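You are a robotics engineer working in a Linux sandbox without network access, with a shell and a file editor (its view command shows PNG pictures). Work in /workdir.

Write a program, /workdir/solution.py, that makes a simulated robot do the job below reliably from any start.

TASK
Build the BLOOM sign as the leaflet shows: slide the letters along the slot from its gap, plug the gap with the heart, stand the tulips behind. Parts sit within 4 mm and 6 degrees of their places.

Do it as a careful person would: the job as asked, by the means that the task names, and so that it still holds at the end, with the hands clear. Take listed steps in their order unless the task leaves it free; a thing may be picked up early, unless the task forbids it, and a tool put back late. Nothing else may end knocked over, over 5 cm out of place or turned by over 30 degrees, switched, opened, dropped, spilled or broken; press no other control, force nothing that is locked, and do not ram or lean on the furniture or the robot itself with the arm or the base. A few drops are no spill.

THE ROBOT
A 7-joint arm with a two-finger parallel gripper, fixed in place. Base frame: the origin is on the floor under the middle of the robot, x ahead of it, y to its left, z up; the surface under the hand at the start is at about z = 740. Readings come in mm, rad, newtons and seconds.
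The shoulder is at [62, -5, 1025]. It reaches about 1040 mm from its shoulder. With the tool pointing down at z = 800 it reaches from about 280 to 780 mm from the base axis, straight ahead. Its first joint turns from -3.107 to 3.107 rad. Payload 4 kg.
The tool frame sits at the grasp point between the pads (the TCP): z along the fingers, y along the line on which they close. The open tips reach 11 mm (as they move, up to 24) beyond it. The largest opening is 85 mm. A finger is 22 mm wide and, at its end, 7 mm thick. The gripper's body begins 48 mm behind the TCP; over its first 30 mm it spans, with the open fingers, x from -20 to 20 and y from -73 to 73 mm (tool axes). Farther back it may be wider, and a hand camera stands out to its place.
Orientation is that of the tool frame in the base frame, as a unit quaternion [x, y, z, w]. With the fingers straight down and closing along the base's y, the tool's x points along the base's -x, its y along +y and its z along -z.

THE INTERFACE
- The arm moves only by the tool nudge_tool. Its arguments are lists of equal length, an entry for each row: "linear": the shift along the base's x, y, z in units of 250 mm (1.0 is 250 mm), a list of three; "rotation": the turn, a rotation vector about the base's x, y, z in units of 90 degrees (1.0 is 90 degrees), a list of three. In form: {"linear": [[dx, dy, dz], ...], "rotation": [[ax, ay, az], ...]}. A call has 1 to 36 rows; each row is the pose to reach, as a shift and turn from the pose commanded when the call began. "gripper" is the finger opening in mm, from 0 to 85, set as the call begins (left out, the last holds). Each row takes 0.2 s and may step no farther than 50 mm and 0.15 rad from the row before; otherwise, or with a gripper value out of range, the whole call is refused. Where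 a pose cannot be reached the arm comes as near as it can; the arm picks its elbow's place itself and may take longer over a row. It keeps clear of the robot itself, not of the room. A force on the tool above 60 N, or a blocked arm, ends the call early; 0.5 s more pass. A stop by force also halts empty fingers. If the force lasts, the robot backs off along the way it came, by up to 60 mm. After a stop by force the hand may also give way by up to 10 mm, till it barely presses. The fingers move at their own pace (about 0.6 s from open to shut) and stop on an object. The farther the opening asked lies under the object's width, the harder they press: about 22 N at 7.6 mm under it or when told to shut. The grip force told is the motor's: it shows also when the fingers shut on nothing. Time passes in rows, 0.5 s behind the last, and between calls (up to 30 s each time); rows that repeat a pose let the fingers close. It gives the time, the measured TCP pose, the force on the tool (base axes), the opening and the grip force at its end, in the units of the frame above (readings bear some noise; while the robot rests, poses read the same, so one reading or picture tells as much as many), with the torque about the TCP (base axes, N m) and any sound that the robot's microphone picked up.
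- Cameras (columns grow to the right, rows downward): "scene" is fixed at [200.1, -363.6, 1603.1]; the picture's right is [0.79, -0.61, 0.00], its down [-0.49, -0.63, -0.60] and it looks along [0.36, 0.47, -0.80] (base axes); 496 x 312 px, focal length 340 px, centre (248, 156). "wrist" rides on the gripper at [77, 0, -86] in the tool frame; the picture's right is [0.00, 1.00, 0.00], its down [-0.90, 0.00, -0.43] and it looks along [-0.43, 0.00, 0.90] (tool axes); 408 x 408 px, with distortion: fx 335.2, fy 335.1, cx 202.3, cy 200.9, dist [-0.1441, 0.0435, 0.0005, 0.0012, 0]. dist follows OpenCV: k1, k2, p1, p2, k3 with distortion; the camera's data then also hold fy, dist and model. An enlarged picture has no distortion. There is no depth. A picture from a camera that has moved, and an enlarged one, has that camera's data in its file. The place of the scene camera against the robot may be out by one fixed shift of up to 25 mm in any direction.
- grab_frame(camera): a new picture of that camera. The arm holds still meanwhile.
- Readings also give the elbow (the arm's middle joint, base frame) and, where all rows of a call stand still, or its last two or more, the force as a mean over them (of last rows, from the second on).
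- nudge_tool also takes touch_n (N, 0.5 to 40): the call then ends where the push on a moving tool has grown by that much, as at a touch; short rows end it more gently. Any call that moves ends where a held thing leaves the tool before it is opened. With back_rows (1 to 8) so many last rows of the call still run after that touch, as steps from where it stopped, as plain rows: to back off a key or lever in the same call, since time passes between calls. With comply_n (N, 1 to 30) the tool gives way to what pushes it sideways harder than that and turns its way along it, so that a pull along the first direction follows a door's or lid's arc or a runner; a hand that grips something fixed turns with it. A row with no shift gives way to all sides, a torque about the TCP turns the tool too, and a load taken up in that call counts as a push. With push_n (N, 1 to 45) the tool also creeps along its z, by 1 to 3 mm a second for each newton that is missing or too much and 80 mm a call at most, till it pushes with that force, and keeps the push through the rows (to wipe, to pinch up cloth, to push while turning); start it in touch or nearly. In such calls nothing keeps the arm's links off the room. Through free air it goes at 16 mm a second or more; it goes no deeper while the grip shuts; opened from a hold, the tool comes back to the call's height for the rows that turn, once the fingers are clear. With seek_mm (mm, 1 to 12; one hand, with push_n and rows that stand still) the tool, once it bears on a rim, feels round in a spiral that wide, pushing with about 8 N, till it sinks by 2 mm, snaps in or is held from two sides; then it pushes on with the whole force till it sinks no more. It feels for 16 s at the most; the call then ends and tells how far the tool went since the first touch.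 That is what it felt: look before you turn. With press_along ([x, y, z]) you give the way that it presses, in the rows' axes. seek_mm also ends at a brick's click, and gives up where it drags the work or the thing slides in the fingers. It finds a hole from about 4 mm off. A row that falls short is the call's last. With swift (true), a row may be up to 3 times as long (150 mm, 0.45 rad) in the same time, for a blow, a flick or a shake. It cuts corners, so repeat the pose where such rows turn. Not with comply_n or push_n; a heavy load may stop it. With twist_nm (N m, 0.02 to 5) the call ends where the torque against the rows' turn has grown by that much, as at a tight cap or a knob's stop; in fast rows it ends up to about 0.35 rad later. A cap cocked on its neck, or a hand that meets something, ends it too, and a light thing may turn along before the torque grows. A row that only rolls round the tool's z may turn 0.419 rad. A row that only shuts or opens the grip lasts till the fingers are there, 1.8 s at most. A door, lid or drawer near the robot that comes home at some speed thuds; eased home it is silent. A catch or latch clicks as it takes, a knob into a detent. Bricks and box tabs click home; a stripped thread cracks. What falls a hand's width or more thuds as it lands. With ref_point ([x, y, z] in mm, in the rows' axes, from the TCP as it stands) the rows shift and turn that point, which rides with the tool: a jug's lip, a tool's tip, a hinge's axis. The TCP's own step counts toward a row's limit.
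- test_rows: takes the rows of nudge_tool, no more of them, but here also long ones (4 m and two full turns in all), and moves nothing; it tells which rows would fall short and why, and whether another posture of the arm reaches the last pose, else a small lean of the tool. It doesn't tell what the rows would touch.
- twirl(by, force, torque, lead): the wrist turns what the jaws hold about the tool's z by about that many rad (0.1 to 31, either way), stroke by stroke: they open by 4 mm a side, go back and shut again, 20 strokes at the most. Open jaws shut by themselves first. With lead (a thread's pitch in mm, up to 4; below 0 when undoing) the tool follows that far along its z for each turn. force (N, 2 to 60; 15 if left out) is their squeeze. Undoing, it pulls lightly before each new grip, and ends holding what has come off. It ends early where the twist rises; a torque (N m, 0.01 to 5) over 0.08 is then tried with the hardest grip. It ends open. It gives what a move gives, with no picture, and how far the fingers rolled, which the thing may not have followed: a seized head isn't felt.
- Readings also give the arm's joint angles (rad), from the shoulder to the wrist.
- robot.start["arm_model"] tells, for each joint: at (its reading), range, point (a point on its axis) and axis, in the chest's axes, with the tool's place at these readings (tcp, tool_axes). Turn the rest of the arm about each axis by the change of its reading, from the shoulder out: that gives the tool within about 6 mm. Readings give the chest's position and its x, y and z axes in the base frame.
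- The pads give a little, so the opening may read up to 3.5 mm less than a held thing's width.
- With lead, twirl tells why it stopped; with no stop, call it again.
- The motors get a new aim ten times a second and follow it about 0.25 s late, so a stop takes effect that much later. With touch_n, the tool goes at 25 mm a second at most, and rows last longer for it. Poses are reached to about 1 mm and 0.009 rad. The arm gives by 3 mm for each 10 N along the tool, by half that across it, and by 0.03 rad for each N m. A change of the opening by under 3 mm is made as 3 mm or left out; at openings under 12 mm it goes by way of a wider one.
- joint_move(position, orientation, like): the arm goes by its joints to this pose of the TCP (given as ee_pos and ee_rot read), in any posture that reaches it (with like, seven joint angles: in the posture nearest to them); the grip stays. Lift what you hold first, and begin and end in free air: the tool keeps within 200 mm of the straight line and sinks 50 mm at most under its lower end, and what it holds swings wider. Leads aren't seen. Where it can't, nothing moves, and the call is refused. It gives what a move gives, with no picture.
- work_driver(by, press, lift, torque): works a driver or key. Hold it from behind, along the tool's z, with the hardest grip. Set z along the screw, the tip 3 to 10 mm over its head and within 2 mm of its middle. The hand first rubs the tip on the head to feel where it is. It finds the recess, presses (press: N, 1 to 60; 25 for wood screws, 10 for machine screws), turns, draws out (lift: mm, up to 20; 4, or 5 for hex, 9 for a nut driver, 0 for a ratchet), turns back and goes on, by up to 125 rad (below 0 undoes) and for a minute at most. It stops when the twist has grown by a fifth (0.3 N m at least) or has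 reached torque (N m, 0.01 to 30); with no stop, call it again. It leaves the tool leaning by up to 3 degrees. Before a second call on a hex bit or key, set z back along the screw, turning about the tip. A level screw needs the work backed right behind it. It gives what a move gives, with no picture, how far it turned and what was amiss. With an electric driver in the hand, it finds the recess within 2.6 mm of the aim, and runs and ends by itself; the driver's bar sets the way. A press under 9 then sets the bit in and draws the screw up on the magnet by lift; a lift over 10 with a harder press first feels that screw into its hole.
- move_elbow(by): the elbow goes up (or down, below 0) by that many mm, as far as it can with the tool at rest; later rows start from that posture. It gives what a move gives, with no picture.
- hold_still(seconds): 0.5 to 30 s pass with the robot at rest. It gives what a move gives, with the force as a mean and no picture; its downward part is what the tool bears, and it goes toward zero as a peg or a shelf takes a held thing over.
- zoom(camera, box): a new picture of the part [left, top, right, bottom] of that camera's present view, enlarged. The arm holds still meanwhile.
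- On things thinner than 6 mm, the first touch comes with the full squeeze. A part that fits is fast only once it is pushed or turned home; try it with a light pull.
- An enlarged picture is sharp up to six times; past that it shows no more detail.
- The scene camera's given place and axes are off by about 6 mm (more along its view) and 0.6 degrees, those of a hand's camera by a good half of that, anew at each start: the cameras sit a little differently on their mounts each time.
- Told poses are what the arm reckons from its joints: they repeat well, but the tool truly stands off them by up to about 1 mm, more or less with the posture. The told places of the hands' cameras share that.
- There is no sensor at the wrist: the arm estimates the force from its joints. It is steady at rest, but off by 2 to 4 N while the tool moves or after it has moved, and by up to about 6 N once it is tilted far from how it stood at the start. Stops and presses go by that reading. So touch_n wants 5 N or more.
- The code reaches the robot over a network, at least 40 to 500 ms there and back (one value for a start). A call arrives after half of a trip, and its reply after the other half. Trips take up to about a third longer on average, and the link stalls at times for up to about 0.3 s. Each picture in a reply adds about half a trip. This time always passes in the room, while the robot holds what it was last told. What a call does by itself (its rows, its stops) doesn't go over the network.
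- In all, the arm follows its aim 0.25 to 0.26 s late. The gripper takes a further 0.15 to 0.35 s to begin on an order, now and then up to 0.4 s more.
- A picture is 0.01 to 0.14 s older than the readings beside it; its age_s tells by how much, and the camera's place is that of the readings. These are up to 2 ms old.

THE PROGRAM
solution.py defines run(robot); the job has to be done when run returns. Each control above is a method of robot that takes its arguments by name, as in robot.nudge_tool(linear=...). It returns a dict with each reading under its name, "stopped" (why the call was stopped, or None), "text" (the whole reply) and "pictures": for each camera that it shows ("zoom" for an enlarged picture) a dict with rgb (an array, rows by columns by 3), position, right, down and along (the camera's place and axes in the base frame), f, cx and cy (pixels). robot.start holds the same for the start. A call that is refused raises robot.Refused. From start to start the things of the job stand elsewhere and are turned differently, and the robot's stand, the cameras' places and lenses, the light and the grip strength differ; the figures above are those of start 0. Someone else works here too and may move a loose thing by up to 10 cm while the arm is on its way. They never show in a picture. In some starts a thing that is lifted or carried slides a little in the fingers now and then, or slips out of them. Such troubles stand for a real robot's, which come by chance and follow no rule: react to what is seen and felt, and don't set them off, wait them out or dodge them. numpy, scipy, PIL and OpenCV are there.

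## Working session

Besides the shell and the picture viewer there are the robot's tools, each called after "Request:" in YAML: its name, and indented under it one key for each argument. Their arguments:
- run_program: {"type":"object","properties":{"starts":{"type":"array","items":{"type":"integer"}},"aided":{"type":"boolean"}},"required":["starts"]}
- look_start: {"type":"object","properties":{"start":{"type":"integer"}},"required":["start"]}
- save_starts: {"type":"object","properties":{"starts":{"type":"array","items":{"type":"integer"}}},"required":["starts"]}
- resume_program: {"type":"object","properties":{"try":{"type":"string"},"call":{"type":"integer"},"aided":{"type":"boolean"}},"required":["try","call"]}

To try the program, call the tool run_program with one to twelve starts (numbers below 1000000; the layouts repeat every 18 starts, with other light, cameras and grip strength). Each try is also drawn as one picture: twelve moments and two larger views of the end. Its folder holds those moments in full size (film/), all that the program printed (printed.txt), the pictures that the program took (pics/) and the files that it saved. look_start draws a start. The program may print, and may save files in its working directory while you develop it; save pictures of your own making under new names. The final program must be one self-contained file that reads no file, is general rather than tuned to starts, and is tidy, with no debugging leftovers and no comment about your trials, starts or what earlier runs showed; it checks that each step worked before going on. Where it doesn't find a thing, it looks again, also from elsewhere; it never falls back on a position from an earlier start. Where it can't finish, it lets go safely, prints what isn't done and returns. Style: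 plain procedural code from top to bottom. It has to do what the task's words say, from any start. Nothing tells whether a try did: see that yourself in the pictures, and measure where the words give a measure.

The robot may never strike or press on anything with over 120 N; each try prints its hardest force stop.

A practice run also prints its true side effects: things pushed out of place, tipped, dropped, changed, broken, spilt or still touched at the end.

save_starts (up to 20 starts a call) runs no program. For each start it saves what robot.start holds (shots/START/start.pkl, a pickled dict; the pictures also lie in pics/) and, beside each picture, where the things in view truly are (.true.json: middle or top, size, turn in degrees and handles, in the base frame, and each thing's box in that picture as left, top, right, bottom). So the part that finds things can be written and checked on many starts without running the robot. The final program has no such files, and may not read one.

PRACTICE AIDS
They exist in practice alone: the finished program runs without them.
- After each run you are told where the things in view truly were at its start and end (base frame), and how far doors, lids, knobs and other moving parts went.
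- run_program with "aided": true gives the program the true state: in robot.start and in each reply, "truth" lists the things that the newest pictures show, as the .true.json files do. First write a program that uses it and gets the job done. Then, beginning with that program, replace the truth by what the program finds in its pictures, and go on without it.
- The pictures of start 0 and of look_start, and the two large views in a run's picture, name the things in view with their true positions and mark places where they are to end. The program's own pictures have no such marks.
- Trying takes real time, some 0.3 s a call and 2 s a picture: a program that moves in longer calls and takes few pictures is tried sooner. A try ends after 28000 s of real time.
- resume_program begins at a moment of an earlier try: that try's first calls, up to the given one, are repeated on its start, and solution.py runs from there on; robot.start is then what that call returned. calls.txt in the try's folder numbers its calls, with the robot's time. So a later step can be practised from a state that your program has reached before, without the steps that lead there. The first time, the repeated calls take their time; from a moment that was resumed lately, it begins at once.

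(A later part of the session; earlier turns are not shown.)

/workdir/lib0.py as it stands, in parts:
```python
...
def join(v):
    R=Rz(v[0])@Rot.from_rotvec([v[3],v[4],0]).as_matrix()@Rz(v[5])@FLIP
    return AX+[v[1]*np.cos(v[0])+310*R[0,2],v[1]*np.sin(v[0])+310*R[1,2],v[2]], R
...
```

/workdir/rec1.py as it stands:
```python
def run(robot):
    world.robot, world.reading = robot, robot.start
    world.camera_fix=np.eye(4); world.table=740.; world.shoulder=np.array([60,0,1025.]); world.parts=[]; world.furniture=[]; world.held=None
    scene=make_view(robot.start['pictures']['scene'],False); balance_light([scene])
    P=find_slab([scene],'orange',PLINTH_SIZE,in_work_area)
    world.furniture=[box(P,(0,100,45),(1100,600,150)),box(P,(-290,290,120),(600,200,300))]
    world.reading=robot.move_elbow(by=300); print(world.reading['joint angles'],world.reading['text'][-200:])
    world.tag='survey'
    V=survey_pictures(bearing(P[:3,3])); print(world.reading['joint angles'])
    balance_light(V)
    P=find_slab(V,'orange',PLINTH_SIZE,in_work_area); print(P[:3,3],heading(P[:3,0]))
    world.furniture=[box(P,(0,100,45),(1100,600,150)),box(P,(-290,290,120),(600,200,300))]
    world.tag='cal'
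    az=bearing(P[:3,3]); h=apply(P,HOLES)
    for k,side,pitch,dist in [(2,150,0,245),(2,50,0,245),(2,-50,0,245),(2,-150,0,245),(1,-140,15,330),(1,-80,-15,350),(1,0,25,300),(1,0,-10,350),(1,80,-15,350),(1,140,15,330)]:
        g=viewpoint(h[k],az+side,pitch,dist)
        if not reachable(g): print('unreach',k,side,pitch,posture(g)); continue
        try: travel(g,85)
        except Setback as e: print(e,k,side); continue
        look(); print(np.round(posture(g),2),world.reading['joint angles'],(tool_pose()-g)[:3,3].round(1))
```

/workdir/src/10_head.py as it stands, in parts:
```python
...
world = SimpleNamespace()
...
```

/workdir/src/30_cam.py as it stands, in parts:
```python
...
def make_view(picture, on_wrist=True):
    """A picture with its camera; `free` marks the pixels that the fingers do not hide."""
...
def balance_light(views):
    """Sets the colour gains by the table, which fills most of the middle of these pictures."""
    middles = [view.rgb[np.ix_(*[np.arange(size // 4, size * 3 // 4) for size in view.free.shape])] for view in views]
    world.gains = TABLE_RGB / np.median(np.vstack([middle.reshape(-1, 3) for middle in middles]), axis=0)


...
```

Request:
run_program:
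  starts: [12,3]
  aided: true

```text
start 12: the program crashed; ended at 79 s after 41 calls; force stops 0; side effects: none; picture: runs/008_start12/film.png
truly, at the start (base frame, mm): sign letter b middle [512.0, -610.0, 782.0], turned 10.0 degrees; sign letter l middle [555.0, -407.0, 782.0], turned -89.0 degrees; sign letter o middle [631.0, 253.0, 781.0], turned -170.0 degrees; sign letter o middle [489.0, 176.0, 781.0], turned 66.0 degrees; sign letter m middle [666.0, -367.0, 782.0], turned -19.0 degrees; heart block middle [625.0, 160.0, 771.0], turned -26.0 degrees; red wooden tulip middle [753.0, -267.0, 751.0], turned -139.0 degrees; yellow wooden tulip middle [722.0, -36.0, 818.0], turned -79.0 degrees; purple wooden tulip middle [735.0, -105.0, 818.0], turned -79.0 degrees; slotted sign plinth middle [590.0, -110.0, 755.0], turned -90.0 degrees; drying block middle [733.0, -104.0, 755.0], turned -79.0 degrees; sign leaflet middle [853.0, 231.0, 873.0], turned -86.0 degrees
truly, at the end (base frame, mm): sign letter b middle [512.0, -610.0, 782.0], turned 10.0 degrees; sign letter l middle [555.0, -407.0, 782.0], turned -89.0 degrees; sign letter o middle [631.0, 253.0, 781.0], turned -170.0 degrees; sign letter o middle [489.0, 176.0, 781.0], turned 66.0 degrees; sign letter m middle [666.0, -367.0, 782.0], turned -19.0 degrees; heart block middle [625.0, 160.0, 771.0], turned -26.0 degrees; red wooden tulip middle [753.0, -267.0, 751.0], turned -139.0 degrees; yellow wooden tulip middle [722.0, -36.0, 818.0], turned -79.0 degrees; purple wooden tulip middle [735.0, -105.0, 818.0], turned -79.0 degrees; slotted sign plinth middle [590.0, -110.0, 755.0], turned -90.0 degrees; drying block middle [733.0, -104.0, 755.0], turned -79.0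 degrees; sign leaflet middle [853.0, 231.0, 873.0], turned -86.0 degrees
   [1] move_elbow SHORT [505.8, 66.0, 1026.8] [-1.1, -0.1, -0.5]
[0.099, 0.361, -0.066, 1.477, 0.026, 1.307, 2.976] 026, 1.307, 2.976]
elbow: [208.0, 9.0, 1418.9]
out of reach, approached as far as the arm can: row 1
chest position: [0.1, -0.1, 1024.9]
chest axes: [[1.0, 0.0, 0.0], [0.0, 1.0, 0.0], [0.0, 0.0, 1.0]]
[0.77, 0.391, 0.26, 1.602, -0.216, 0.553, 0.182]
[ 588. -112.  770.] -90.00000000000001
[600.09   1.17   2.78] [-0.431, 0.733, -0.119, 1.25, 0.089, 1.159, 2.712] [ 0.5  0.3 -0.3]
[639.3    1.27   1.01] [-0.227, 0.834, 0.271, 1.052, -0.208, 1.281, 1.14] [ 0.2 -0.6  0.3]
[646.37   1.29  -0.67] [-0.141, 0.899, 0.661, 1.031, -0.517, 1.358, -0.374] [-0.6 -0.1 -0.2]
[605.01   1.18  -2.41] [0.047, 0.902, 1.014, 1.251, -0.752, 1.37, -1.908] [-0.   0.5 -0.9]
[675.42   1.71  -2.52] [0.216, 0.944, 1.051, 0.843, -0.56, 1.806, -2.122] [-0.2  0.4  0.3]
[679.82   1.61  -1.07] [-0.302, 0.906, 0.686, 0.81, -0.716, 1.726, -0.843] [ 0.3 -1.2  0.6]
[ 4.5544e+02  5.2000e-01 -2.0000e-02] [0.176, 0.367, 0.503, 1.848, -0.379, 0.557, 0.332] [-0.3  0.7  0.3]
unreach 1 0 -10 (np.float64(775.7388631473735), np.float64(2.0926956161166332), np.float64(-0.007405777261349365))
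[682.85   1.63   1.05] [0.227, 0.874, 0.278, 0.782, 0.03, 1.611, 1.154] [-0.3 -0.1 -1.2]
[674.74   1.71   2.51] [-0.321, 0.819, -0.112, 0.827, -0.084, 1.702, 2.471] [ 0.5 -0.1  0.6]
Traceback (most recent call last):
  File "solution.py", line 490, in run
    print('calls', len(log.log), 'pictures', sum(bool(q['pictures']) for q in log.log), 'robot s', log.log[-1]['time_s'], 'real s', round(_tm.time() - t), 'cpu s', round(_tm.process_time() - c))
                                                                                                   ~~~~~~~~~~~^^^^^^^^^^
KeyError: 'time_s'

start 3: the program crashed; ended at 79 s after 41 calls; force stops 0; side effects: none; picture: runs/008_start3/film.png
truly, at the start (base frame, mm): sign letter b middle [267.0, -685.0, 782.0], turned 66.0 degrees; sign letter l middle [194.0, -479.0, 782.0], turned 41.0 degrees; sign letter o middle [676.0, -90.0, 781.0], turned -125.0 degrees; sign letter o middle [514.0, -191.0, 781.0], turned -52.0 degrees; sign letter m middle [428.0, -682.0, 782.0], turned -131.0 degrees; heart block middle [661.0, -251.0, 771.0], turned 119.0 degrees; red wooden tulip middle [417.0, -576.0, 818.0], turned -128.0 degrees; yellow wooden tulip middle [361.0, -249.0, 751.0], turned 73.0 degrees; purple wooden tulip middle [460.0, -521.0, 818.0], turned -128.0 degrees; slotted sign plinth middle [410.0, -424.0, 755.0], turned -135.0 degrees; drying block middle [459.0, -518.0, 755.0], turned -128.0 degrees
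truly, at the end (base frame, mm): sign letter b middle [267.0, -685.0, 782.0], turned 66.0 degrees; sign letter l middle [194.0, -479.0, 782.0], turned 41.0 degrees; sign letter o middle [676.0, -90.0, 781.0], turned -125.0 degrees; sign letter o middle [514.0, -191.0, 781.0], turned -52.0 degrees; sign letter m middle [428.0, -682.0, 782.0], turned -131.0 degrees; heart block middle [661.0, -251.0, 771.0], turned 119.0 degrees; red wooden tulip middle [417.0, -576.0, 818.0], turned -128.0 degrees; yellow wooden tulip middle [361.0, -249.0, 751.0], turned 73.0 degrees; purple wooden tulip middle [460.0, -521.0, 818.0], turned -128.0 degrees; slotted sign plinth middle [410.0, -424.0, 755.0], turned -135.0 degrees; drying block middle [459.0, -518.0, 755.0], turned -128.0 degrees; sign leaflet middle [810.0, -403.0, 873.0], turned -133.0 degrees
   [1] move_elbow SHORT [126.2, -442.3, 1045.9] [0.0, 0.0, 0.1]
[-1.41, 0.339, 0.021, 1.445, -0.007, 1.358, -1.71] 07, 1.358, -1.71]
elbow: [77.1, -139.2, 1421.9]
out of reach, approached as far as the arm can: row 1
chest position: [0.1, 0.0, 1024.9]
chest axes: [[1.0, 0.0, 0.0], [0.0, 1.0, 0.0], [0.0, 0.0, 1.0]]
[-1.73, 0.391, -0.091, 1.593, 0.073, 0.545, -0.056]
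[ 412. -424.  770.] -135.00000000000003
[599.75   1.16   2.79] [-1.447, 0.89, -0.864, 1.225, 0.66, 1.306, 2.354] [ 0.5 -0.6 -0.2]
[638.84   1.27   1.02] [-1.223, 0.88, -0.475, 1.033, 0.377, 1.307, 0.796] [-0.6  0.3 -0.2]
[646.23   1.29  -0.66] [-1.127, 0.852, -0.084, 1.002, 0.066, 1.288, -0.693] [ 0.9 -0.   0.4]
[604.89   1.18  -2.4 ] [-0.949, 0.747, 0.295, 1.232, -0.222, 1.194, -2.241] [-0.2  0.   0.6]
[685.99   1.75  -2.51] [-0.698, 0.86, 0.314, 0.757, -0.061, 1.745, -2.405] [-0.3 -0.  -0.5]
[691.02   1.66  -1.08] [-1.211, 0.911, -0.03, 0.696, -0.204, 1.66, -1.086] [ 0.4 -0.4 -0.6]
[ 4.658e+02  5.400e-01 -1.000e-02] [-1.082, 0.389, -0.279, 1.789, 0.22, 0.548, -0.192] [-0.1  0.7  0.4]
unreach 1 0 -10 (np.float64(786.7780435071223), np.float64(2.0876239042135514), np.float64(-0.0032415593085729764))
[692.35   1.66   1.07] [-0.682, 0.949, -0.449, 0.679, 0.569, 1.721, 0.935] [-0.7 -0.8 -0.5]
[685.69   1.75   2.5 ] [-1.194, 0.962, -0.838, 0.733, 0.449, 1.784, 2.211] [0.1 0.1 0.4]
Traceback (most recent call last):
  File "solution.py", line 490, in run
    print('calls', len(log.log), 'pictures', sum(bool(q['pictures']) for q in log.log), 'robot s', log.log[-1]['time_s'], 'real s', round(_tm.time() - t), 'cpu s', round(_tm.process_time() - c))
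                                                                                                   ~~~~~~~~~~~^^^^^^^^^^
KeyError: 'time_s'
```

```bash
cd /workdir && sed -i "s/log.log\[-1\]\['time_s'\]/world.reading['time_s']/" logtail.py && sed -i "s/(1,0,-10,350)/(1,0,5,300)/; s/look(); print(np.round.*/look()/; s/; print(world.reading\['joint angles'\].*//" rec1.py && cat src/*.py rec1.py logtail.py > solution.py && cat rec1.py
```

```text
def run(robot):
    world.robot, world.reading = robot, robot.start
    world.camera_fix=np.eye(4); world.table=740.; world.shoulder=np.array([60,0,1025.]); world.parts=[]; world.furniture=[]; world.held=None
    scene=make_view(robot.start['pictures']['scene'],False); balance_light([scene])
    P=find_slab([scene],'orange',PLINTH_SIZE,in_work_area)
    world.furniture=[box(P,(0,100,45),(1100,600,150)),box(P,(-290,290,120),(600,200,300))]
    world.reading=robot.move_elbow(by=300)
    world.tag='survey'
    V=survey_pictures(bearing(P[:3,3]))
    balance_light(V)
    P=find_slab(V,'orange',PLINTH_SIZE,in_work_area); print(P[:3,3],heading(P[:3,0]))
    world.furniture=[box(P,(0,100,45),(1100,600,150)),box(P,(-290,290,120),(600,200,300))]
    world.tag='cal'
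    az=bearing(P[:3,3]); h=apply(P,HOLES)
    for k,side,pitch,dist in [(2,150,0,245),(2,50,0,245),(2,-50,0,245),(2,-150,0,245),(1,-140,15,330),(1,-80,-15,350),(1,0,25,300),(1,0,5,300),(1,80,-15,350),(1,140,15,330)]:
        g=viewpoint(h[k],az+side,pitch,dist)
        if not reachable(g): print('unreach',k,side,pitch,posture(g)); continue
        try: travel(g,85)
        except Setback as e: print(e,k,side); continue
        look()
```

Request:
run_program:
  starts: [0,1,2,3,4,5,6,7,8]
  aided: true

```text
start 0: the program ran to its end; ended at 79 s after 43 calls; force stops 0; side effects: none; picture: runs/009_start0/film.png
truly, at the start (base frame, mm): sign letter b middle [618.0, -272.0, 782.0], turned -118.0 degrees; sign letter l middle [533.0, -235.0, 782.0], turned 83.0 degrees; sign letter o middle [549.0, 403.0, 781.0], turned 142.0 degrees; sign letter o middle [436.0, 275.0, 781.0], turned -98.0 degrees; sign letter m middle [688.0, -226.0, 782.0], turned -96.0 degrees; heart block middle [795.0, 19.0, 771.0], turned 23.0 degrees; red wooden tulip middle [708.0, -82.0, 751.0], turned 91.0 degrees; yellow wooden tulip middle [720.0, 168.0, 751.0], turned -90.0 degrees; purple wooden tulip middle [711.0, 52.0, 818.0], turned -90.0 degrees; slotted sign plinth middle [590.0, 40.0, 755.0], turned -90.0 degrees
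truly, at the end (base frame, mm): sign letter b middle [618.0, -272.0, 782.0], turned -118.0 degrees; sign letter l middle [533.0, -235.0, 782.0], turned 83.0 degrees; sign letter o middle [549.0, 403.0, 781.0], turned 142.0 degrees; sign letter o middle [436.0, 275.0, 781.0], turned -98.0 degrees; sign letter m middle [688.0, -226.0, 782.0], turned -96.0 degrees; heart block middle [795.0, 19.0, 771.0], turned 23.0 degrees; red wooden tulip middle [708.0, -82.0, 751.0], turned 91.0 degrees; yellow wooden tulip middle [720.0, 168.0, 751.0], turned -90.0 degrees; purple wooden tulip middle [711.0, 52.0, 818.0], turned -90.0 degrees; slotted sign plinth middle [590.0, 40.0, 755.0], turned -90.0 degrees; drying block middle [709.0, 53.0, 755.0], turned -90.0 degrees; sign leaflet middle [909.0, 285.0, 873.0], turned -87.0 degrees
   [1] move_elbow SHORT [400.7, 268.2, 1026.0] [0.2, -0.1, -0.1]
[592.  40. 770.] -90.00000000000001
calls 44 pictures 22 robot s 78.7 real s 97 cpu s 6

start 1: the program ran to its end; ended at 94 s after 43 calls; force stops 0; side effects: none; picture: runs/009_start1/film.png
truly, at the start (base frame, mm): sign letter b middle [90.0, -606.0, 782.0], turned -128.0 degrees; sign letter l middle [119.0, -667.0, 782.0], turned -161.0 degrees; sign letter o middle [623.0, -332.0, 781.0], turned -106.0 degrees; sign letter o middle [486.0, -301.0, 781.0], turned 34.0 degrees; sign letter m middle [190.0, -744.0, 782.0], turned -164.0 degrees; heart block middle [554.0, -177.0, 771.0], turned 90.0 degrees; red wooden tulip middle [375.0, -631.0, 818.0], turned -135.0 degrees; yellow wooden tulip middle [557.0, -454.0, 756.0], turned 48.0 degrees; purple wooden tulip middle [514.0, -487.0, 751.0], turned -105.0 degrees; slotted sign plinth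 middle [339.0, -495.0, 755.0], turned -135.0 degrees
truly, at the end (base frame, mm): sign letter b middle [90.0, -606.0, 782.0], turned -128.0 degrees; sign letter l middle [119.0, -667.0, 782.0], turned -161.0 degrees; sign letter o middle [623.0, -332.0, 781.0], turned -106.0 degrees; sign letter o middle [486.0, -301.0, 781.0], turned 34.0 degrees; sign letter m middle [190.0, -744.0, 782.0], turned -164.0 degrees; heart block middle [554.0, -177.0, 771.0], turned 90.0 degrees; red wooden tulip middle [375.0, -631.0, 818.0], turned -135.0 degrees; yellow wooden tulip middle [557.0, -454.0, 756.0], turned 48.0 degrees; purple wooden tulip middle [514.0, -487.0, 751.0], turned -105.0 degrees; slotted sign plinth middle [339.0, -495.0, 755.0], turned -135.0 degrees; drying block middle [424.0, -580.0, 755.0], turned -135.0 degrees; sign leaflet middle [777.0, -487.0, 873.0], turned -135.0 degrees
   [1] move_elbow SHORT [249.4, -281.5, 1119.9] [0.0, 0.0, 0.1]
[ 344. -496.  770.] -135.00000000000003
calls 44 pictures 22 robot s 92.9 real s 122 cpu s 6

start 2: the program ran to its end; ended at 74 s after 43 calls; force stops 0; side effects: none; picture: runs/009_start2/film.png
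truly, at the start (base frame, mm): sign letter b middle [748.0, -298.0, 782.0], turned -50.0 degrees; sign letter l middle [533.0, -237.0, 782.0], turned 26.0 degrees; sign letter o middle [655.0, 344.0, 781.0], turned 118.0 degrees; sign letter o middle [463.0, 360.0, 781.0], turned -101.0 degrees; sign letter m middle [691.0, -205.0, 782.0], turned 105.0 degrees; heart block middle [605.0, 440.0, 771.0], turned -26.0 degrees; red wooden tulip middle [690.0, -94.0, 751.0], turned 48.0 degrees; yellow wooden tulip middle [712.0, 109.0, 818.0], turned -90.0 degrees; purple wooden tulip middle [712.0, 39.0, 818.0], turned -90.0 degrees
truly, at the end (base frame, mm): sign letter b middle [748.0, -298.0, 782.0], turned -50.0 degrees; sign letter l middle [533.0, -237.0, 782.0], turned 26.0 degrees; sign letter o middle [655.0, 344.0, 781.0], turned 118.0 degrees; sign letter o middle [463.0, 360.0, 781.0], turned -101.0 degrees; sign letter m middle [691.0, -205.0, 782.0], turned 105.0 degrees; heart block middle [605.0, 440.0, 771.0], turned -26.0 degrees; red wooden tulip middle [690.0, -94.0, 751.0], turned 48.0 degrees; yellow wooden tulip middle [712.0, 109.0, 818.0], turned -90.0 degrees; purple wooden tulip middle [712.0, 39.0, 818.0], turned -90.0 degrees; slotted sign plinth middle [590.0, 40.0, 755.0], turned -90.0 degrees; drying block middle [710.0, 40.0, 755.0], turned -90.0 degrees; sign leaflet middle [901.0, 264.0, 873.0], turned -92.0 degrees
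   [1] move_elbow SHORT [368.5, -327.4, 1020.5] [0.1, 0.1, 0.2]
[592.  36. 770.] -90.00000000000001
calls 44 pictures 22 robot s 73.7 real s 96 cpu s 6

start 3: the program ran to its end; ended at 82 s after 43 calls; force stops 0; side effects: none; picture: runs/009_start3/film.png
truly, at the start (base frame, mm): sign letter b middle [267.0, -685.0, 782.0], turned 66.0 degrees; sign letter l middle [194.0, -479.0, 782.0], turned 41.0 degrees; sign letter o middle [676.0, -90.0, 781.0], turned -125.0 degrees; sign letter o middle [514.0, -191.0, 781.0], turned -52.0 degrees; sign letter m middle [428.0, -682.0, 782.0], turned -131.0 degrees; heart block middle [661.0, -251.0, 771.0], turned 119.0 degrees; red wooden tulip middle [417.0, -576.0, 818.0], turned -128.0 degrees; yellow wooden tulip middle [361.0, -249.0, 751.0], turned 73.0 degrees; purple wooden tulip middle [460.0, -521.0, 818.0], turned -128.0 degrees; slotted sign plinth middle [410.0, -424.0, 755.0], turned -135.0 degrees; drying block middle [459.0, -518.0, 755.0], turned -128.0 degrees
truly, at the end (base frame, mm): sign letter b middle [267.0, -685.0, 782.0], turned 66.0 degrees; sign letter l middle [194.0, -479.0, 782.0], turned 41.0 degrees; sign letter o middle [676.0, -90.0, 781.0], turned -125.0 degrees; sign letter o middle [514.0, -191.0, 781.0], turned -52.0 degrees; sign letter m middle [428.0, -682.0, 782.0], turned -131.0 degrees; heart block middle [661.0, -251.0, 771.0], turned 119.0 degrees; red wooden tulip middle [417.0, -576.0, 818.0], turned -128.0 degrees; yellow wooden tulip middle [361.0, -249.0, 751.0], turned 73.0 degrees; purple wooden tulip middle [460.0, -521.0, 818.0], turned -128.0 degrees; slotted sign plinth middle [410.0, -424.0, 755.0], turned -135.0 degrees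; drying block middle [459.0, -518.0, 755.0], turned -128.0 degrees; sign leaflet middle [810.0, -403.0, 873.0], turned -133.0 degrees
   [1] move_elbow SHORT [126.2, -442.3, 1045.9] [0.0, -0.1, 0.1]
[ 412. -420.  770.] -135.00000000000003
calls 44 pictures 22 robot s 81.4 real s 112 cpu s 6

start 4: the program ran to its end; ended at 81 s after 43 calls; force stops 0; side effects: none; picture: runs/009_start4/film.png
truly, at the start (base frame, mm): sign letter b middle [678.0, -301.0, 782.0], turned 10.0 degrees; sign letter l middle [435.0, -84.0, 782.0], turned -8.0 degrees; sign letter o middle [619.0, 490.0, 781.0], turned 133.0 degrees; sign letter o middle [644.0, 410.0, 781.0], turned -123.0 degrees; sign letter m middle [735.0, -163.0, 782.0], turned -92.0 degrees; heart block middle [521.0, 621.0, 771.0], turned 65.0 degrees; red wooden tulip middle [702.0, -31.0, 751.0], turned 137.0 degrees; yellow wooden tulip middle [705.0, 245.0, 818.0], turned -97.0 degrees; purple wooden tulip middle [697.0, 175.0, 818.0], turned -97.0 degrees; slotted sign plinth middle [590.0, 140.0, 755.0], turned -90.0 degrees; drying block middle [695.0, 176.0, 755.0], turned -97.0 degrees
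truly, at the end (base frame, mm): sign letter b middle [678.0, -301.0, 782.0], turned 10.0 degrees; sign letter l middle [435.0, -84.0, 782.0], turned -8.0 degrees; sign letter o middle [619.0, 490.0, 781.0], turned 133.0 degrees; sign letter o middle [644.0, 410.0, 781.0], turned -123.0 degrees; sign letter m middle [735.0, -163.0, 782.0], turned -92.0 degrees; red wooden tulip middle [702.0, -31.0, 751.0], turned 137.0 degrees; yellow wooden tulip middle [705.0, 245.0, 818.0], turned -97.0 degrees; purple wooden tulip middle [697.0, 175.0, 818.0], turned -97.0 degrees; slotted sign plinth middle [590.0, 140.0, 755.0], turned -90.0 degrees; drying block middle [695.0, 176.0, 755.0], turned -97.0 degrees; sign leaflet middle [869.0, 415.0, 873.0], turned -93.0 degrees
   [1] move_elbow SHORT [482.1, 254.3, 1057.4] [-0.1, 0.0, 0.1]
[588. 140. 770.] -90.00000000000001
calls 44 pictures 22 robot s 80.4 real s 101 cpu s 6

start 5: the program ran to its end; ended at 99 s after 43 calls; force stops 0; side effects: none; picture: runs/009_start5/film.png
truly, at the start (base frame, mm): sign letter b middle [686.0, -264.0, 782.0], turned -159.0 degrees; sign letter l middle [457.0, -143.0, 782.0], turned -123.0 degrees; sign letter o middle [536.0, 515.0, 781.0], turned 78.0 degrees; sign letter o middle [531.0, 381.0, 781.0], turned -148.0 degrees; sign letter m middle [754.0, -52.0, 782.0], turned -125.0 degrees; heart block middle [708.0, 432.0, 771.0], turned -78.0 degrees; red wooden tulip middle [744.0, 33.0, 818.0], turned -87.0 degrees; yellow wooden tulip middle [731.0, 232.0, 751.0], turned 106.0 degrees; purple wooden tulip middle [741.0, 103.0, 818.0], turned -87.0 degrees
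truly, at the end (base frame, mm): sign letter b middle [686.0, -264.0, 782.0], turned -159.0 degrees; sign letter l middle [457.0, -143.0, 782.0], turned -123.0 degrees; sign letter o middle [536.0, 515.0, 781.0], turned 78.0 degrees; sign letter o middle [531.0, 381.0, 781.0], turned -148.0 degrees; sign letter m middle [754.0, -52.0, 782.0], turned -125.0 degrees; heart block middle [708.0, 432.0, 771.0], turned -78.0 degrees; red wooden tulip middle [744.0, 33.0, 818.0], turned -87.0 degrees; yellow wooden tulip middle [731.0, 232.0, 751.0], turned 106.0 degrees; purple wooden tulip middle [741.0, 103.0, 818.0], turned -87.0 degrees; slotted sign plinth middle [590.0, 140.0, 755.0], turned -90.0 degrees; drying block middle [739.0, 104.0, 755.0], turned -87.0 degrees; sign leaflet middle [902.0, 403.0, 873.0], turned -87.0 degrees
   [1] move_elbow SHORT [421.1, -189.8, 1071.4] [0.1, 0.0, 0.0]
[588. 136. 770.] -90.00000000000001
calls 44 pictures 22 robot s 98.4 real s 129 cpu s 6

start 6: the program ran to its end; ended at 75 s after 43 calls; force stops 0; side effects: none; picture: runs/009_start6/film.png
truly, at the start (base frame, mm): sign letter b middle [121.0, -558.0, 782.0], turned 58.0 degrees; sign letter l middle [82.0, -647.0, 782.0], turned -154.0 degrees; sign letter o middle [695.0, -296.0, 781.0], turned -174.0 degrees; sign letter o middle [471.0, -266.0, 781.0], turned -124.0 degrees; sign letter m middle [203.0, -779.0, 782.0], turned 30.0 degrees; heart block middle [560.0, -454.0, 771.0], turned -162.0 degrees; red wooden tulip middle [306.0, -730.0, 751.0], turned -167.0 degrees; yellow wooden tulip middle [458.0, -531.0, 818.0], turned -139.0 degrees; purple wooden tulip middle [405.0, -577.0, 818.0], turned -139.0 degrees; slotted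 sign plinth middle [340.0, -495.0, 755.0], turned -135.0 degrees; drying block middle [405.0, -575.0, 755.0], turned -139.0 degrees; sign leaflet middle [704.0, -529.0, 873.0], turned -131.0 degrees
truly, at the end (base frame, mm): sign letter b middle [121.0, -558.0, 782.0], turned 58.0 degrees; sign letter l middle [82.0, -647.0, 782.0], turned -154.0 degrees; sign letter o middle [695.0, -296.0, 781.0], turned -174.0 degrees; sign letter o middle [471.0, -266.0, 781.0], turned -124.0 degrees; sign letter m middle [203.0, -779.0, 782.0], turned 30.0 degrees; heart block middle [560.0, -454.0, 771.0], turned -162.0 degrees; red wooden tulip middle [306.0, -730.0, 751.0], turned -167.0 degrees; yellow wooden tulip middle [458.0, -531.0, 818.0], turned -139.0 degrees; purple wooden tulip middle [405.0, -577.0, 818.0], turned -139.0 degrees; slotted sign plinth middle [340.0, -495.0, 755.0], turned -135.0 degrees; drying block middle [405.0, -575.0, 755.0], turned -139.0 degrees; sign leaflet middle [704.0, -529.0, 873.0], turned -131.0 degrees
   [1] move_elbow SHORT [431.7, -330.2, 1067.2] [0.0, 0.0, 0.0]
[ 340. -496.  770.] -135.00000000000003
calls 44 pictures 22 robot s 74.8 real s 104 cpu s 6

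start 7: the program ran to its end; ended at 85 s after 43 calls; force stops 0; side effects: none; picture: runs/009_start7/film.png
truly, at the start (base frame, mm): sign letter b middle [665.0, -313.0, 782.0], turned -147.0 degrees; sign letter l middle [473.0, -132.0, 782.0], turned 81.0 degrees; sign letter o middle [620.0, 423.0, 781.0], turned -90.0 degrees; sign letter o middle [510.0, 357.0, 781.0], turned -40.0 degrees; sign letter m middle [730.0, -280.0, 782.0], turned 93.0 degrees; heart block middle [508.0, 24.0, 771.0], turned 87.0 degrees; red wooden tulip middle [783.0, -159.0, 751.0], turned -39.0 degrees; yellow wooden tulip middle [719.0, 64.0, 751.0], turned 83.0 degrees; purple wooden tulip middle [738.0, -47.0, 818.0], turned -79.0 degrees; slotted sign plinth middle [590.0, 40.0, 755.0], turned -90.0 degrees; drying block middle [736.0, -46.0, 755.0], turned -79.0 degrees
truly, at the end (base frame, mm): sign letter b middle [665.0, -313.0, 782.0], turned -147.0 degrees; sign letter l middle [473.0, -132.0, 782.0], turned 81.0 degrees; sign letter o middle [620.0, 423.0, 781.0], turned -90.0 degrees; sign letter o middle [510.0, 357.0, 781.0], turned -40.0 degrees; sign letter m middle [730.0, -280.0, 782.0], turned 93.0 degrees; heart block middle [508.0, 24.0, 771.0], turned 87.0 degrees; red wooden tulip middle [783.0, -159.0, 751.0], turned -39.0 degrees; yellow wooden tulip middle [719.0, 64.0, 751.0], turned 83.0 degrees; purple wooden tulip middle [738.0, -47.0, 818.0], turned -79.0 degrees; slotted sign plinth middle [590.0, 40.0, 755.0], turned -90.0 degrees; drying block middle [736.0, -46.0, 755.0], turned -79.0 degrees; sign leaflet middle [856.0, 273.0, 873.0], turned -79.0 degrees
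   [1] move_elbow SHORT [480.8, -99.1, 1106.0] [0.0, 0.0, 0.2]
[592.  36. 770.] -90.00000000000001
calls 44 pictures 22 robot s 84.1 real s 118 cpu s 6

start 8: the program ran to its end; ended at 80 s after 43 calls; force stops 0; side effects: none; picture: runs/009_start8/film.png
truly, at the start (base frame, mm): sign letter b middle [633.0, -350.0, 782.0], turned -31.0 degrees; sign letter l middle [507.0, -218.0, 782.0], turned -67.0 degrees; sign letter o middle [508.0, 367.0, 781.0], turned -39.0 degrees; sign letter o middle [481.0, 256.0, 781.0], turned 76.0 degrees; sign letter m middle [661.0, -272.0, 782.0], turned -63.0 degrees; heart block middle [608.0, 429.0, 771.0], turned -22.0 degrees; red wooden tulip middle [723.0, -130.0, 751.0], turned -124.0 degrees; yellow wooden tulip middle [694.0, 88.0, 818.0], turned -84.0 degrees; purple wooden tulip middle [701.0, 19.0, 818.0], turned -84.0 degrees; slotted sign plinth middle [590.0, 40.0, 755.0], turned -90.0 degrees; drying block middle [699.0, 19.0, 755.0], turned -84.0 degrees
truly, at the end (base frame, mm): sign letter b middle [633.0, -350.0, 782.0], turned -31.0 degrees; sign letter l middle [507.0, -218.0, 782.0], turned -67.0 degrees; sign letter o middle [508.0, 367.0, 781.0], turned -39.0 degrees; sign letter o middle [481.0, 256.0, 781.0], turned 76.0 degrees; sign letter m middle [661.0, -272.0, 782.0], turned -63.0 degrees; heart block middle [608.0, 429.0, 771.0], turned -22.0 degrees; red wooden tulip middle [723.0, -130.0, 751.0], turned -124.0 degrees; yellow wooden tulip middle [694.0, 88.0, 818.0], turned -84.0 degrees; purple wooden tulip middle [701.0, 19.0, 818.0], turned -84.0 degrees; slotted sign plinth middle [590.0, 40.0, 755.0], turned -90.0 degrees; drying block middle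 [699.0, 19.0, 755.0], turned -84.0 degrees
   [1] move_elbow SHORT [462.4, -83.2, 1064.6] [0.0, 0.0, 0.2]
[588.  40. 770.] -90.00000000000001
calls 44 pictures 22 robot s 80.1 real s 102 cpu s 6
```

Request:
run_program:
  starts: [9,10,11,12,13,14,15,16,17]
  aided: true

```text
start 9: the program ran to its end; ended at 81 s after 43 calls; force stops 0; side effects: none; picture: runs/010_start9/film.png
truly, at the start (base frame, mm): sign letter b middle [490.0, -467.0, 782.0], turned 129.0 degrees; sign letter l middle [504.0, -300.0, 782.0], turned 155.0 degrees; sign letter o middle [483.0, 243.0, 781.0], turned -137.0 degrees; sign letter o middle [590.0, 268.0, 781.0], turned 127.0 degrees; sign letter m middle [726.0, -296.0, 782.0], turned -71.0 degrees; heart block middle [672.0, 221.0, 771.0], turned -153.0 degrees; red wooden tulip middle [710.0, -200.0, 756.0], turned 103.0 degrees; yellow wooden tulip middle [711.0, 64.0, 751.0], turned -69.0 degrees; purple wooden tulip middle [712.0, -61.0, 818.0], turned -90.0 degrees; slotted sign plinth middle [590.0, -60.0, 755.0], turned -90.0 degrees; drying block middle [710.0, -60.0, 755.0], turned -90.0 degrees
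truly, at the end (base frame, mm): sign letter b middle [490.0, -467.0, 782.0], turned 129.0 degrees; sign letter l middle [504.0, -300.0, 782.0], turned 155.0 degrees; sign letter o middle [483.0, 243.0, 781.0], turned -137.0 degrees; sign letter o middle [590.0, 268.0, 781.0], turned 127.0 degrees; sign letter m middle [726.0, -296.0, 782.0], turned -71.0 degrees; heart block middle [672.0, 221.0, 771.0], turned -153.0 degrees; red wooden tulip middle [710.0, -200.0, 756.0], turned 103.0 degrees; yellow wooden tulip middle [711.0, 64.0, 751.0], turned -69.0 degrees; purple wooden tulip middle [712.0, -61.0, 818.0], turned -90.0 degrees; slotted sign plinth middle [590.0, -60.0, 755.0], turned -90.0 degrees; drying block middle [710.0, -60.0, 755.0], turned -90.0 degrees; sign leaflet middle [911.0, 181.0, 873.0], turned -91.0 degrees
   [1] move_elbow SHORT [459.8, 14.9, 1039.7] [-1.9, 0.2, -0.4]
[588. -60. 770.] -90.00000000000001
calls 44 pictures 22 robot s 81.2 real s 90 cpu s 5

start 10: the program ran to its end; ended at 80 s after 43 calls; force stops 0; side effects: none; picture: runs/010_start10/film.png
truly, at the start (base frame, mm): sign letter b middle [592.0, -489.0, 782.0], turned 17.0 degrees; sign letter l middle [461.0, -224.0, 782.0], turned 103.0 degrees; sign letter o middle [696.0, 213.0, 781.0], turned -15.0 degrees; sign letter o middle [558.0, 171.0, 781.0], turned 163.0 degrees; sign letter m middle [702.0, -328.0, 782.0], turned -124.0 degrees; heart block middle [379.0, 110.0, 771.0], turned 78.0 degrees; red wooden tulip middle [698.0, -172.0, 818.0], turned -92.0 degrees; yellow wooden tulip middle [703.0, -32.0, 818.0], turned -92.0 degrees; purple wooden tulip middle [701.0, -102.0, 818.0], turned -92.0 degrees
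truly, at the end (base frame, mm): sign letter b middle [592.0, -489.0, 782.0], turned 17.0 degrees; sign letter l middle [461.0, -224.0, 782.0], turned 103.0 degrees; sign letter o middle [696.0, 213.0, 781.0], turned -15.0 degrees; sign letter o middle [558.0, 171.0, 781.0], turned 163.0 degrees; sign letter m middle [702.0, -328.0, 782.0], turned -124.0 degrees; heart block middle [379.0, 110.0, 771.0], turned 78.0 degrees; red wooden tulip middle [698.0, -172.0, 818.0], turned -92.0 degrees; yellow wooden tulip middle [703.0, -32.0, 818.0], turned -92.0 degrees; purple wooden tulip middle [701.0, -102.0, 818.0], turned -92.0 degrees; slotted sign plinth middle [590.0, -60.0, 755.0], turned -90.0 degrees; drying block middle [699.0, -101.0, 755.0], turned -92.0 degrees; sign leaflet middle [866.0, 196.0, 873.0], turned -90.0 degrees
   [1] move_elbow SHORT [278.2, -366.9, 1061.8] [0.3, -0.3, -0.4]
[588. -60. 770.] -90.00000000000001
calls 44 pictures 22 robot s 80.1 real s 102 cpu s 5

start 11: the program ran to its end; ended at 75 s after 43 calls; force stops 0; side effects: none; picture: runs/010_start11/film.png
truly, at the start (base frame, mm): sign letter b middle [51.0, -653.0, 782.0], turned -161.0 degrees; sign letter l middle [129.0, -617.0, 782.0], turned -162.0 degrees; sign letter o middle [697.0, -150.0, 781.0], turned -98.0 degrees; sign letter o middle [590.0, -131.0, 781.0], turned -123.0 degrees; sign letter m middle [176.0, -688.0, 782.0], turned -169.0 degrees; heart block middle [285.0, -429.0, 771.0], turned -108.0 degrees; red wooden tulip middle [411.0, -596.0, 818.0], turned -135.0 degrees; yellow wooden tulip middle [537.0, -463.0, 751.0], turned 43.0 degrees; purple wooden tulip middle [460.0, -547.0, 818.0], turned -135.0 degrees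; slotted sign plinth middle [375.0, -460.0, 755.0], turned -135.0 degrees; drying block middle [460.0, -544.0, 755.0], turned -135.0 degrees
truly, at the end (base frame, mm): sign letter b middle [51.0, -653.0, 782.0], turned -161.0 degrees; sign letter l middle [129.0, -617.0, 782.0], turned -162.0 degrees; sign letter o middle [697.0, -150.0, 781.0], turned -98.0 degrees; sign letter o middle [590.0, -131.0, 781.0], turned -123.0 degrees; sign letter m middle [176.0, -688.0, 782.0], turned -169.0 degrees; heart block middle [285.0, -429.0, 771.0], turned -108.0 degrees; red wooden tulip middle [411.0, -596.0, 818.0], turned -135.0 degrees; yellow wooden tulip middle [537.0, -463.0, 751.0], turned 43.0 degrees; purple wooden tulip middle [460.0, -547.0, 818.0], turned -135.0 degrees; slotted sign plinth middle [375.0, -460.0, 755.0], turned -135.0 degrees; drying block middle [460.0, -544.0, 755.0], turned -135.0 degrees; sign leaflet middle [766.0, -519.0, 873.0], turned -132.0 degrees
   [1] move_elbow SHORT [360.1, -285.9, 1078.5] [0.0, 0.0, -0.1]
[ 368. -460.  770.] -135.00000000000003
calls 44 pictures 22 robot s 74.7 real s 95 cpu s 5

start 12: the program ran to its end; ended at 81 s after 43 calls; force stops 0; side effects: none; picture: runs/010_start12/film.png
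truly, at the start (base frame, mm): sign letter b middle [512.0, -610.0, 782.0], turned 10.0 degrees; sign letter l middle [555.0, -407.0, 782.0], turned -89.0 degrees; sign letter o middle [631.0, 253.0, 781.0], turned -170.0 degrees; sign letter o middle [489.0, 176.0, 781.0], turned 66.0 degrees; sign letter m middle [666.0, -367.0, 782.0], turned -19.0 degrees; heart block middle [625.0, 160.0, 771.0], turned -26.0 degrees; red wooden tulip middle [753.0, -267.0, 751.0], turned -139.0 degrees; yellow wooden tulip middle [722.0, -36.0, 818.0], turned -79.0 degrees; purple wooden tulip middle [735.0, -105.0, 818.0], turned -79.0 degrees; slotted sign plinth middle [590.0, -110.0, 755.0], turned -90.0 degrees; drying block middle [733.0, -104.0, 755.0], turned -79.0 degrees; sign leaflet middle [853.0, 231.0, 873.0], turned -86.0 degrees
truly, at the end (base frame, mm): sign letter b middle [512.0, -610.0, 782.0], turned 10.0 degrees; sign letter l middle [555.0, -407.0, 782.0], turned -89.0 degrees; sign letter o middle [631.0, 253.0, 781.0], turned -170.0 degrees; sign letter o middle [489.0, 176.0, 781.0], turned 66.0 degrees; sign letter m middle [666.0, -367.0, 782.0], turned -19.0 degrees; heart block middle [625.0, 160.0, 771.0], turned -26.0 degrees; red wooden tulip middle [753.0, -267.0, 751.0], turned -139.0 degrees; yellow wooden tulip middle [722.0, -36.0, 818.0], turned -79.0 degrees; purple wooden tulip middle [735.0, -105.0, 818.0], turned -79.0 degrees; slotted sign plinth middle [590.0, -110.0, 755.0], turned -90.0 degrees; drying block middle [733.0, -104.0, 755.0], turned -79.0 degrees; sign leaflet middle [853.0, 231.0, 873.0], turned -86.0 degrees
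   [1] move_elbow SHORT [505.8, 66.0, 1026.8] [-0.9, 0.0, 0.0]
[ 588. -112.  770.] -90.00000000000001
calls 44 pictures 22 robot s 80.9 real s 103 cpu s 6

start 13: the program ran to its end; ended at 76 s after 43 calls; force stops 0; side effects: none; picture: runs/010_start13/film.png
truly, at the start (base frame, mm): sign letter b middle [642.0, -310.0, 782.0], turned 84.0 degrees; sign letter l middle [506.0, -270.0, 782.0], turned -68.0 degrees; sign letter o middle [604.0, 365.0, 781.0], turned -80.0 degrees; sign letter o middle [465.0, 226.0, 781.0], turned -122.0 degrees; sign letter m middle [662.0, -215.0, 782.0], turned 125.0 degrees; heart block middle [679.0, 405.0, 771.0], turned 111.0 degrees; red wooden tulip middle [694.0, -102.0, 751.0], turned 25.0 degrees; yellow wooden tulip middle [680.0, 135.0, 818.0], turned -83.0 degrees; purple wooden tulip middle [689.0, 65.0, 818.0], turned -83.0 degrees; slotted sign plinth middle [590.0, 40.0, 755.0], turned -90.0 degrees; drying block middle [687.0, 66.0, 755.0], turned -83.0 degrees
truly, at the end (base frame, mm): sign letter b middle [642.0, -310.0, 782.0], turned 84.0 degrees; sign letter l middle [506.0, -270.0, 782.0], turned -68.0 degrees; sign letter o middle [604.0, 365.0, 781.0], turned -80.0 degrees; sign letter o middle [465.0, 226.0, 781.0], turned -122.0 degrees; sign letter m middle [662.0, -215.0, 782.0], turned 125.0 degrees; heart block middle [679.0, 405.0, 771.0], turned 111.0 degrees; red wooden tulip middle [694.0, -102.0, 751.0], turned 25.0 degrees; yellow wooden tulip middle [680.0, 135.0, 818.0], turned -83.0 degrees; purple wooden tulip middle [689.0, 65.0, 818.0], turned -83.0 degrees; slotted sign plinth middle [590.0, 40.0, 755.0], turned -90.0 degrees; drying block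 middle [687.0, 66.0, 755.0], turned -83.0 degrees; sign leaflet middle [905.0, 334.0, 873.0], turned -86.0 degrees
   [1] move_elbow SHORT [439.5, -79.5, 1075.9] [0.1, 0.0, 0.0]
[584.  40. 770.] -90.00000000000001
calls 44 pictures 22 robot s 75.4 real s 103 cpu s 5

start 14: the program ran to its end; ended at 84 s after 43 calls; force stops 0; side effects: none; picture: runs/010_start14/film.png
truly, at the start (base frame, mm): sign letter b middle [680.0, -468.0, 782.0], turned 84.0 degrees; sign letter l middle [604.0, -380.0, 782.0], turned 77.0 degrees; sign letter o middle [565.0, 301.0, 781.0], turned 109.0 degrees; sign letter o middle [426.0, 81.0, 781.0], turned -82.0 degrees; sign letter m middle [663.0, -344.0, 782.0], turned -102.0 degrees; heart block middle [655.0, 312.0, 771.0], turned 36.0 degrees; red wooden tulip middle [731.0, -104.0, 751.0], turned -41.0 degrees; yellow wooden tulip middle [765.0, 95.0, 818.0], turned -105.0 degrees; purple wooden tulip middle [747.0, 28.0, 818.0], turned -105.0 degrees; slotted sign plinth middle [590.0, -60.0, 755.0], turned -90.0 degrees
truly, at the end (base frame, mm): sign letter b middle [680.0, -468.0, 782.0], turned 84.0 degrees; sign letter l middle [604.0, -380.0, 782.0], turned 77.0 degrees; sign letter o middle [565.0, 301.0, 781.0], turned 109.0 degrees; sign letter o middle [426.0, 81.0, 781.0], turned -82.0 degrees; sign letter m middle [663.0, -344.0, 782.0], turned -102.0 degrees; heart block middle [655.0, 312.0, 771.0], turned 36.0 degrees; red wooden tulip middle [731.0, -104.0, 751.0], turned -41.0 degrees; yellow wooden tulip middle [765.0, 95.0, 818.0], turned -105.0 degrees; purple wooden tulip middle [747.0, 28.0, 818.0], turned -105.0 degrees; slotted sign plinth middle [590.0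, -60.0, 755.0], turned -90.0 degrees; drying block middle [745.0, 29.0, 755.0], turned -105.0 degrees
   [1] move_elbow SHORT [429.6, -175.6, 1105.3] [-0.2, 0.0, 0.1]
[588. -64. 770.] -90.00000000000001
calls 44 pictures 22 robot s 83.7 real s 91 cpu s 6

start 15: the program ran to its end; ended at 94 s after 43 calls; force stops 0; side effects: none; picture: runs/010_start15/film.png
truly, at the start (base frame, mm): sign letter b middle [550.0, -457.0, 782.0], turned -137.0 degrees; sign letter l middle [570.0, -363.0, 782.0], turned -55.0 degrees; sign letter o middle [630.0, 246.0, 781.0], turned -110.0 degrees; sign letter o middle [489.0, 165.0, 781.0], turned 39.0 degrees; sign letter m middle [707.0, -373.0, 782.0], turned 140.0 degrees; heart block middle [725.0, 102.0, 771.0], turned 174.0 degrees; red wooden tulip middle [700.0, -191.0, 751.0], turned 63.0 degrees; yellow wooden tulip middle [672.0, 35.0, 751.0], turned -17.0 degrees; purple wooden tulip middle [712.0, -61.0, 818.0], turned -90.0 degrees
truly, at the end (base frame, mm): sign letter b middle [550.0, -457.0, 782.0], turned -137.0 degrees; sign letter l middle [570.0, -363.0, 782.0], turned -55.0 degrees; sign letter o middle [630.0, 246.0, 781.0], turned -110.0 degrees; sign letter o middle [489.0, 165.0, 781.0], turned 39.0 degrees; sign letter m middle [707.0, -373.0, 782.0], turned 140.0 degrees; heart block middle [725.0, 102.0, 771.0], turned 174.0 degrees; red wooden tulip middle [700.0, -191.0, 751.0], turned 63.0 degrees; yellow wooden tulip middle [672.0, 35.0, 751.0], turned -17.0 degrees; purple wooden tulip middle [712.0, -61.0, 818.0], turned -90.0 degrees; slotted sign plinth middle [590.0, -60.0, 755.0], turned -90.0 degrees; drying block middle [710.0, -60.0, 755.0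], turned -90.0 degrees; sign leaflet middle [888.0, 237.0, 873.0], turned -88.0 degrees
   [1] move_elbow SHORT [339.8, -309.7, 1033.7] [-0.2, -0.1, -0.1]
[588. -68. 770.] -90.00000000000001
calls 44 pictures 22 robot s 92.6 real s 95 cpu s 5

start 16: the program ran to its end; ended at 84 s after 43 calls; force stops 0; side effects: none; picture: runs/010_start16/film.png
truly, at the start (base frame, mm): sign letter b middle [466.0, -266.0, 782.0], turned -100.0 degrees; sign letter l middle [473.0, -65.0, 782.0], turned -120.0 degrees; sign letter o middle [495.0, 480.0, 781.0], turned 92.0 degrees; sign letter o middle [550.0, 377.0, 781.0], turned 29.0 degrees; sign letter m middle [782.0, -121.0, 782.0], turned -104.0 degrees; heart block middle [657.0, 415.0, 771.0], turned 75.0 degrees; red wooden tulip middle [703.0, 3.0, 751.0], turned -135.0 degrees; yellow wooden tulip middle [697.0, 258.0, 751.0], turned 124.0 degrees; purple wooden tulip middle [712.0, 139.0, 818.0], turned -90.0 degrees
truly, at the end (base frame, mm): sign letter b middle [466.0, -266.0, 782.0], turned -100.0 degrees; sign letter l middle [473.0, -65.0, 782.0], turned -120.0 degrees; sign letter o middle [495.0, 480.0, 781.0], turned 92.0 degrees; sign letter o middle [550.0, 377.0, 781.0], turned 29.0 degrees; sign letter m middle [782.0, -121.0, 782.0], turned -104.0 degrees; heart block middle [657.0, 415.0, 771.0], turned 75.0 degrees; red wooden tulip middle [703.0, 3.0, 751.0], turned -135.0 degrees; yellow wooden tulip middle [697.0, 258.0, 751.0], turned 124.0 degrees; purple wooden tulip middle [712.0, 139.0, 818.0], turned -90.0 degrees; slotted sign plinth middle [590.0, 140.0, 755.0], turned -90.0 degrees; drying block middle [710.0, 140.0, 755.0], turned -90.0 degrees
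   [1] move_elbow SHORT [441.7, -187.9, 1053.4] [0.1, -0.1, 0.0]
[592. 136. 770.] -90.00000000000001
calls 44 pictures 22 robot s 83.6 real s 89 cpu s 6

start 17: the program ran to its end; ended at 78 s after 43 calls; force stops 0; side effects: none; picture: runs/010_start17/film.png
truly, at the start (base frame, mm): sign letter b middle [53.0, -648.0, 782.0], turned -160.0 degrees; sign letter l middle [140.0, -575.0, 782.0], turned -106.0 degrees; sign letter o middle [731.0, -49.0, 781.0], turned 63.0 degrees; sign letter o middle [579.0, -124.0, 781.0], turned -133.0 degrees; sign letter m middle [240.0, -677.0, 782.0], turned -124.0 degrees; heart block middle [679.0, -266.0, 771.0], turned -23.0 degrees; red wooden tulip middle [453.0, -563.0, 818.0], turned -133.0 degrees; yellow wooden tulip middle [549.0, -461.0, 818.0], turned -133.0 degrees; purple wooden tulip middle [501.0, -512.0, 818.0], turned -133.0 degrees; slotted sign plinth middle [410.0, -424.0, 755.0], turned -135.0 degrees
truly, at the end (base frame, mm): sign letter b middle [53.0, -648.0, 782.0], turned -160.0 degrees; sign letter l middle [140.0, -575.0, 782.0], turned -106.0 degrees; sign letter o middle [731.0, -49.0, 781.0], turned 63.0 degrees; sign letter o middle [579.0, -124.0, 781.0], turned -133.0 degrees; sign letter m middle [240.0, -677.0, 782.0], turned -124.0 degrees; heart block middle [679.0, -266.0, 771.0], turned -23.0 degrees; red wooden tulip middle [453.0, -563.0, 818.0], turned -133.0 degrees; yellow wooden tulip middle [549.0, -461.0, 818.0], turned -133.0 degrees; purple wooden tulip middle [501.0, -512.0, 818.0], turned -133.0 degrees; slotted sign plinth middle [410.0, -424.0, 755.0], turned -135.0 degrees; drying block middle [500.0, -510.0, 755.0], turned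 -133.0 degrees; sign leaflet middle [776.0, -479.0, 873.0], turned -126.0 degrees
   [1] move_elbow SHORT [468.5, -127.4, 1081.8] [0.0, 0.0, 0.3]
[ 404. -424.  770.] -135.00000000000003
calls 44 pictures 22 robot s 77.8 real s 82 cpu s 6
```

```bash
cd /workdir && cat > dev.py <<'E'
import glob,pickle,json,time,sys,os
exec(''.join(open(f).read() for f in sorted(glob.glob('/workdir/src/*.py'))))
np.set_printoptions(precision=2,suppress=True,linewidth=170)
def reset():
    world.camera_fix=np.eye(4); world.table=740.; world.gains=np.ones(3); world.shoulder=np.array([60,0,1025.]); world.parts=[]; world.furniture=[]; world.held=None
def load(path):
    if isinstance(path,int): path=sorted(glob.glob(f'/workdir/runs/0[01][09]_start{path}'))[-1]
    return pickle.load(open(path+'/log.pkl','rb'))
def views_of(log,tag=None):
    out=[]
    for i,q in enumerate(log):
        if 'ee_pos' in q: world.reading=q
        if q['call']!='start' and q['pictures'] and (tag is None or q['tag']==tag):
            k,p=list(q['pictures'].items())[0]
            v=make_view(dict(p,rgb=cv2.imdecode(p['rgb'],1)),q['kw'].get('camera')=='wrist'); v.index=i; v.truth=q.get('truth'); v.tag=q['tag']; out.append(v)
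    return out
def truth_of(log):
    T={}
    for q in log:
        for t in q.get('truth') or []:
            T.setdefault((t['name'],round(t['centre'][0]/8),round(t['centre'][1]/8)),t)
    return list(T.values())
def montage(ims,cols,path='/workdir/v/a.png',size=None):
    if size: ims=[cv2.resize(i,None,fx=size/max(i.shape[:2]),fy=size/max(i.shape[:2]),interpolation=cv2.INTER_AREA if size<max(i.shape[:2]) else cv2.INTER_CUBIC) for i in ims]
    H=max(i.shape[0] for i in ims);W=max(i.shape[1] for i in ims)
    ims=[cv2.copyMakeBorder(i,0,H-i.shape[0],0,W-i.shape[1],0) for i in ims]
    while len(ims)%cols: ims.append(np.zeros((H,W,3),np.uint8))
    cv2.imwrite(path,np.vstack([np.hstack(ims[i:i+cols]) for i in range(0,len(ims),cols)])[:,:,::-1])
E
cat > t5.py <<'E'
from dev import *
reset(); V=views_of(load(9),'survey'); balance_light(V)
montage([np.clip(v.rgb*world.gains/world.gains.mean(),0,255).astype('u1') for v in V],4)
E
python t5.py
```

```text
(no output)
```

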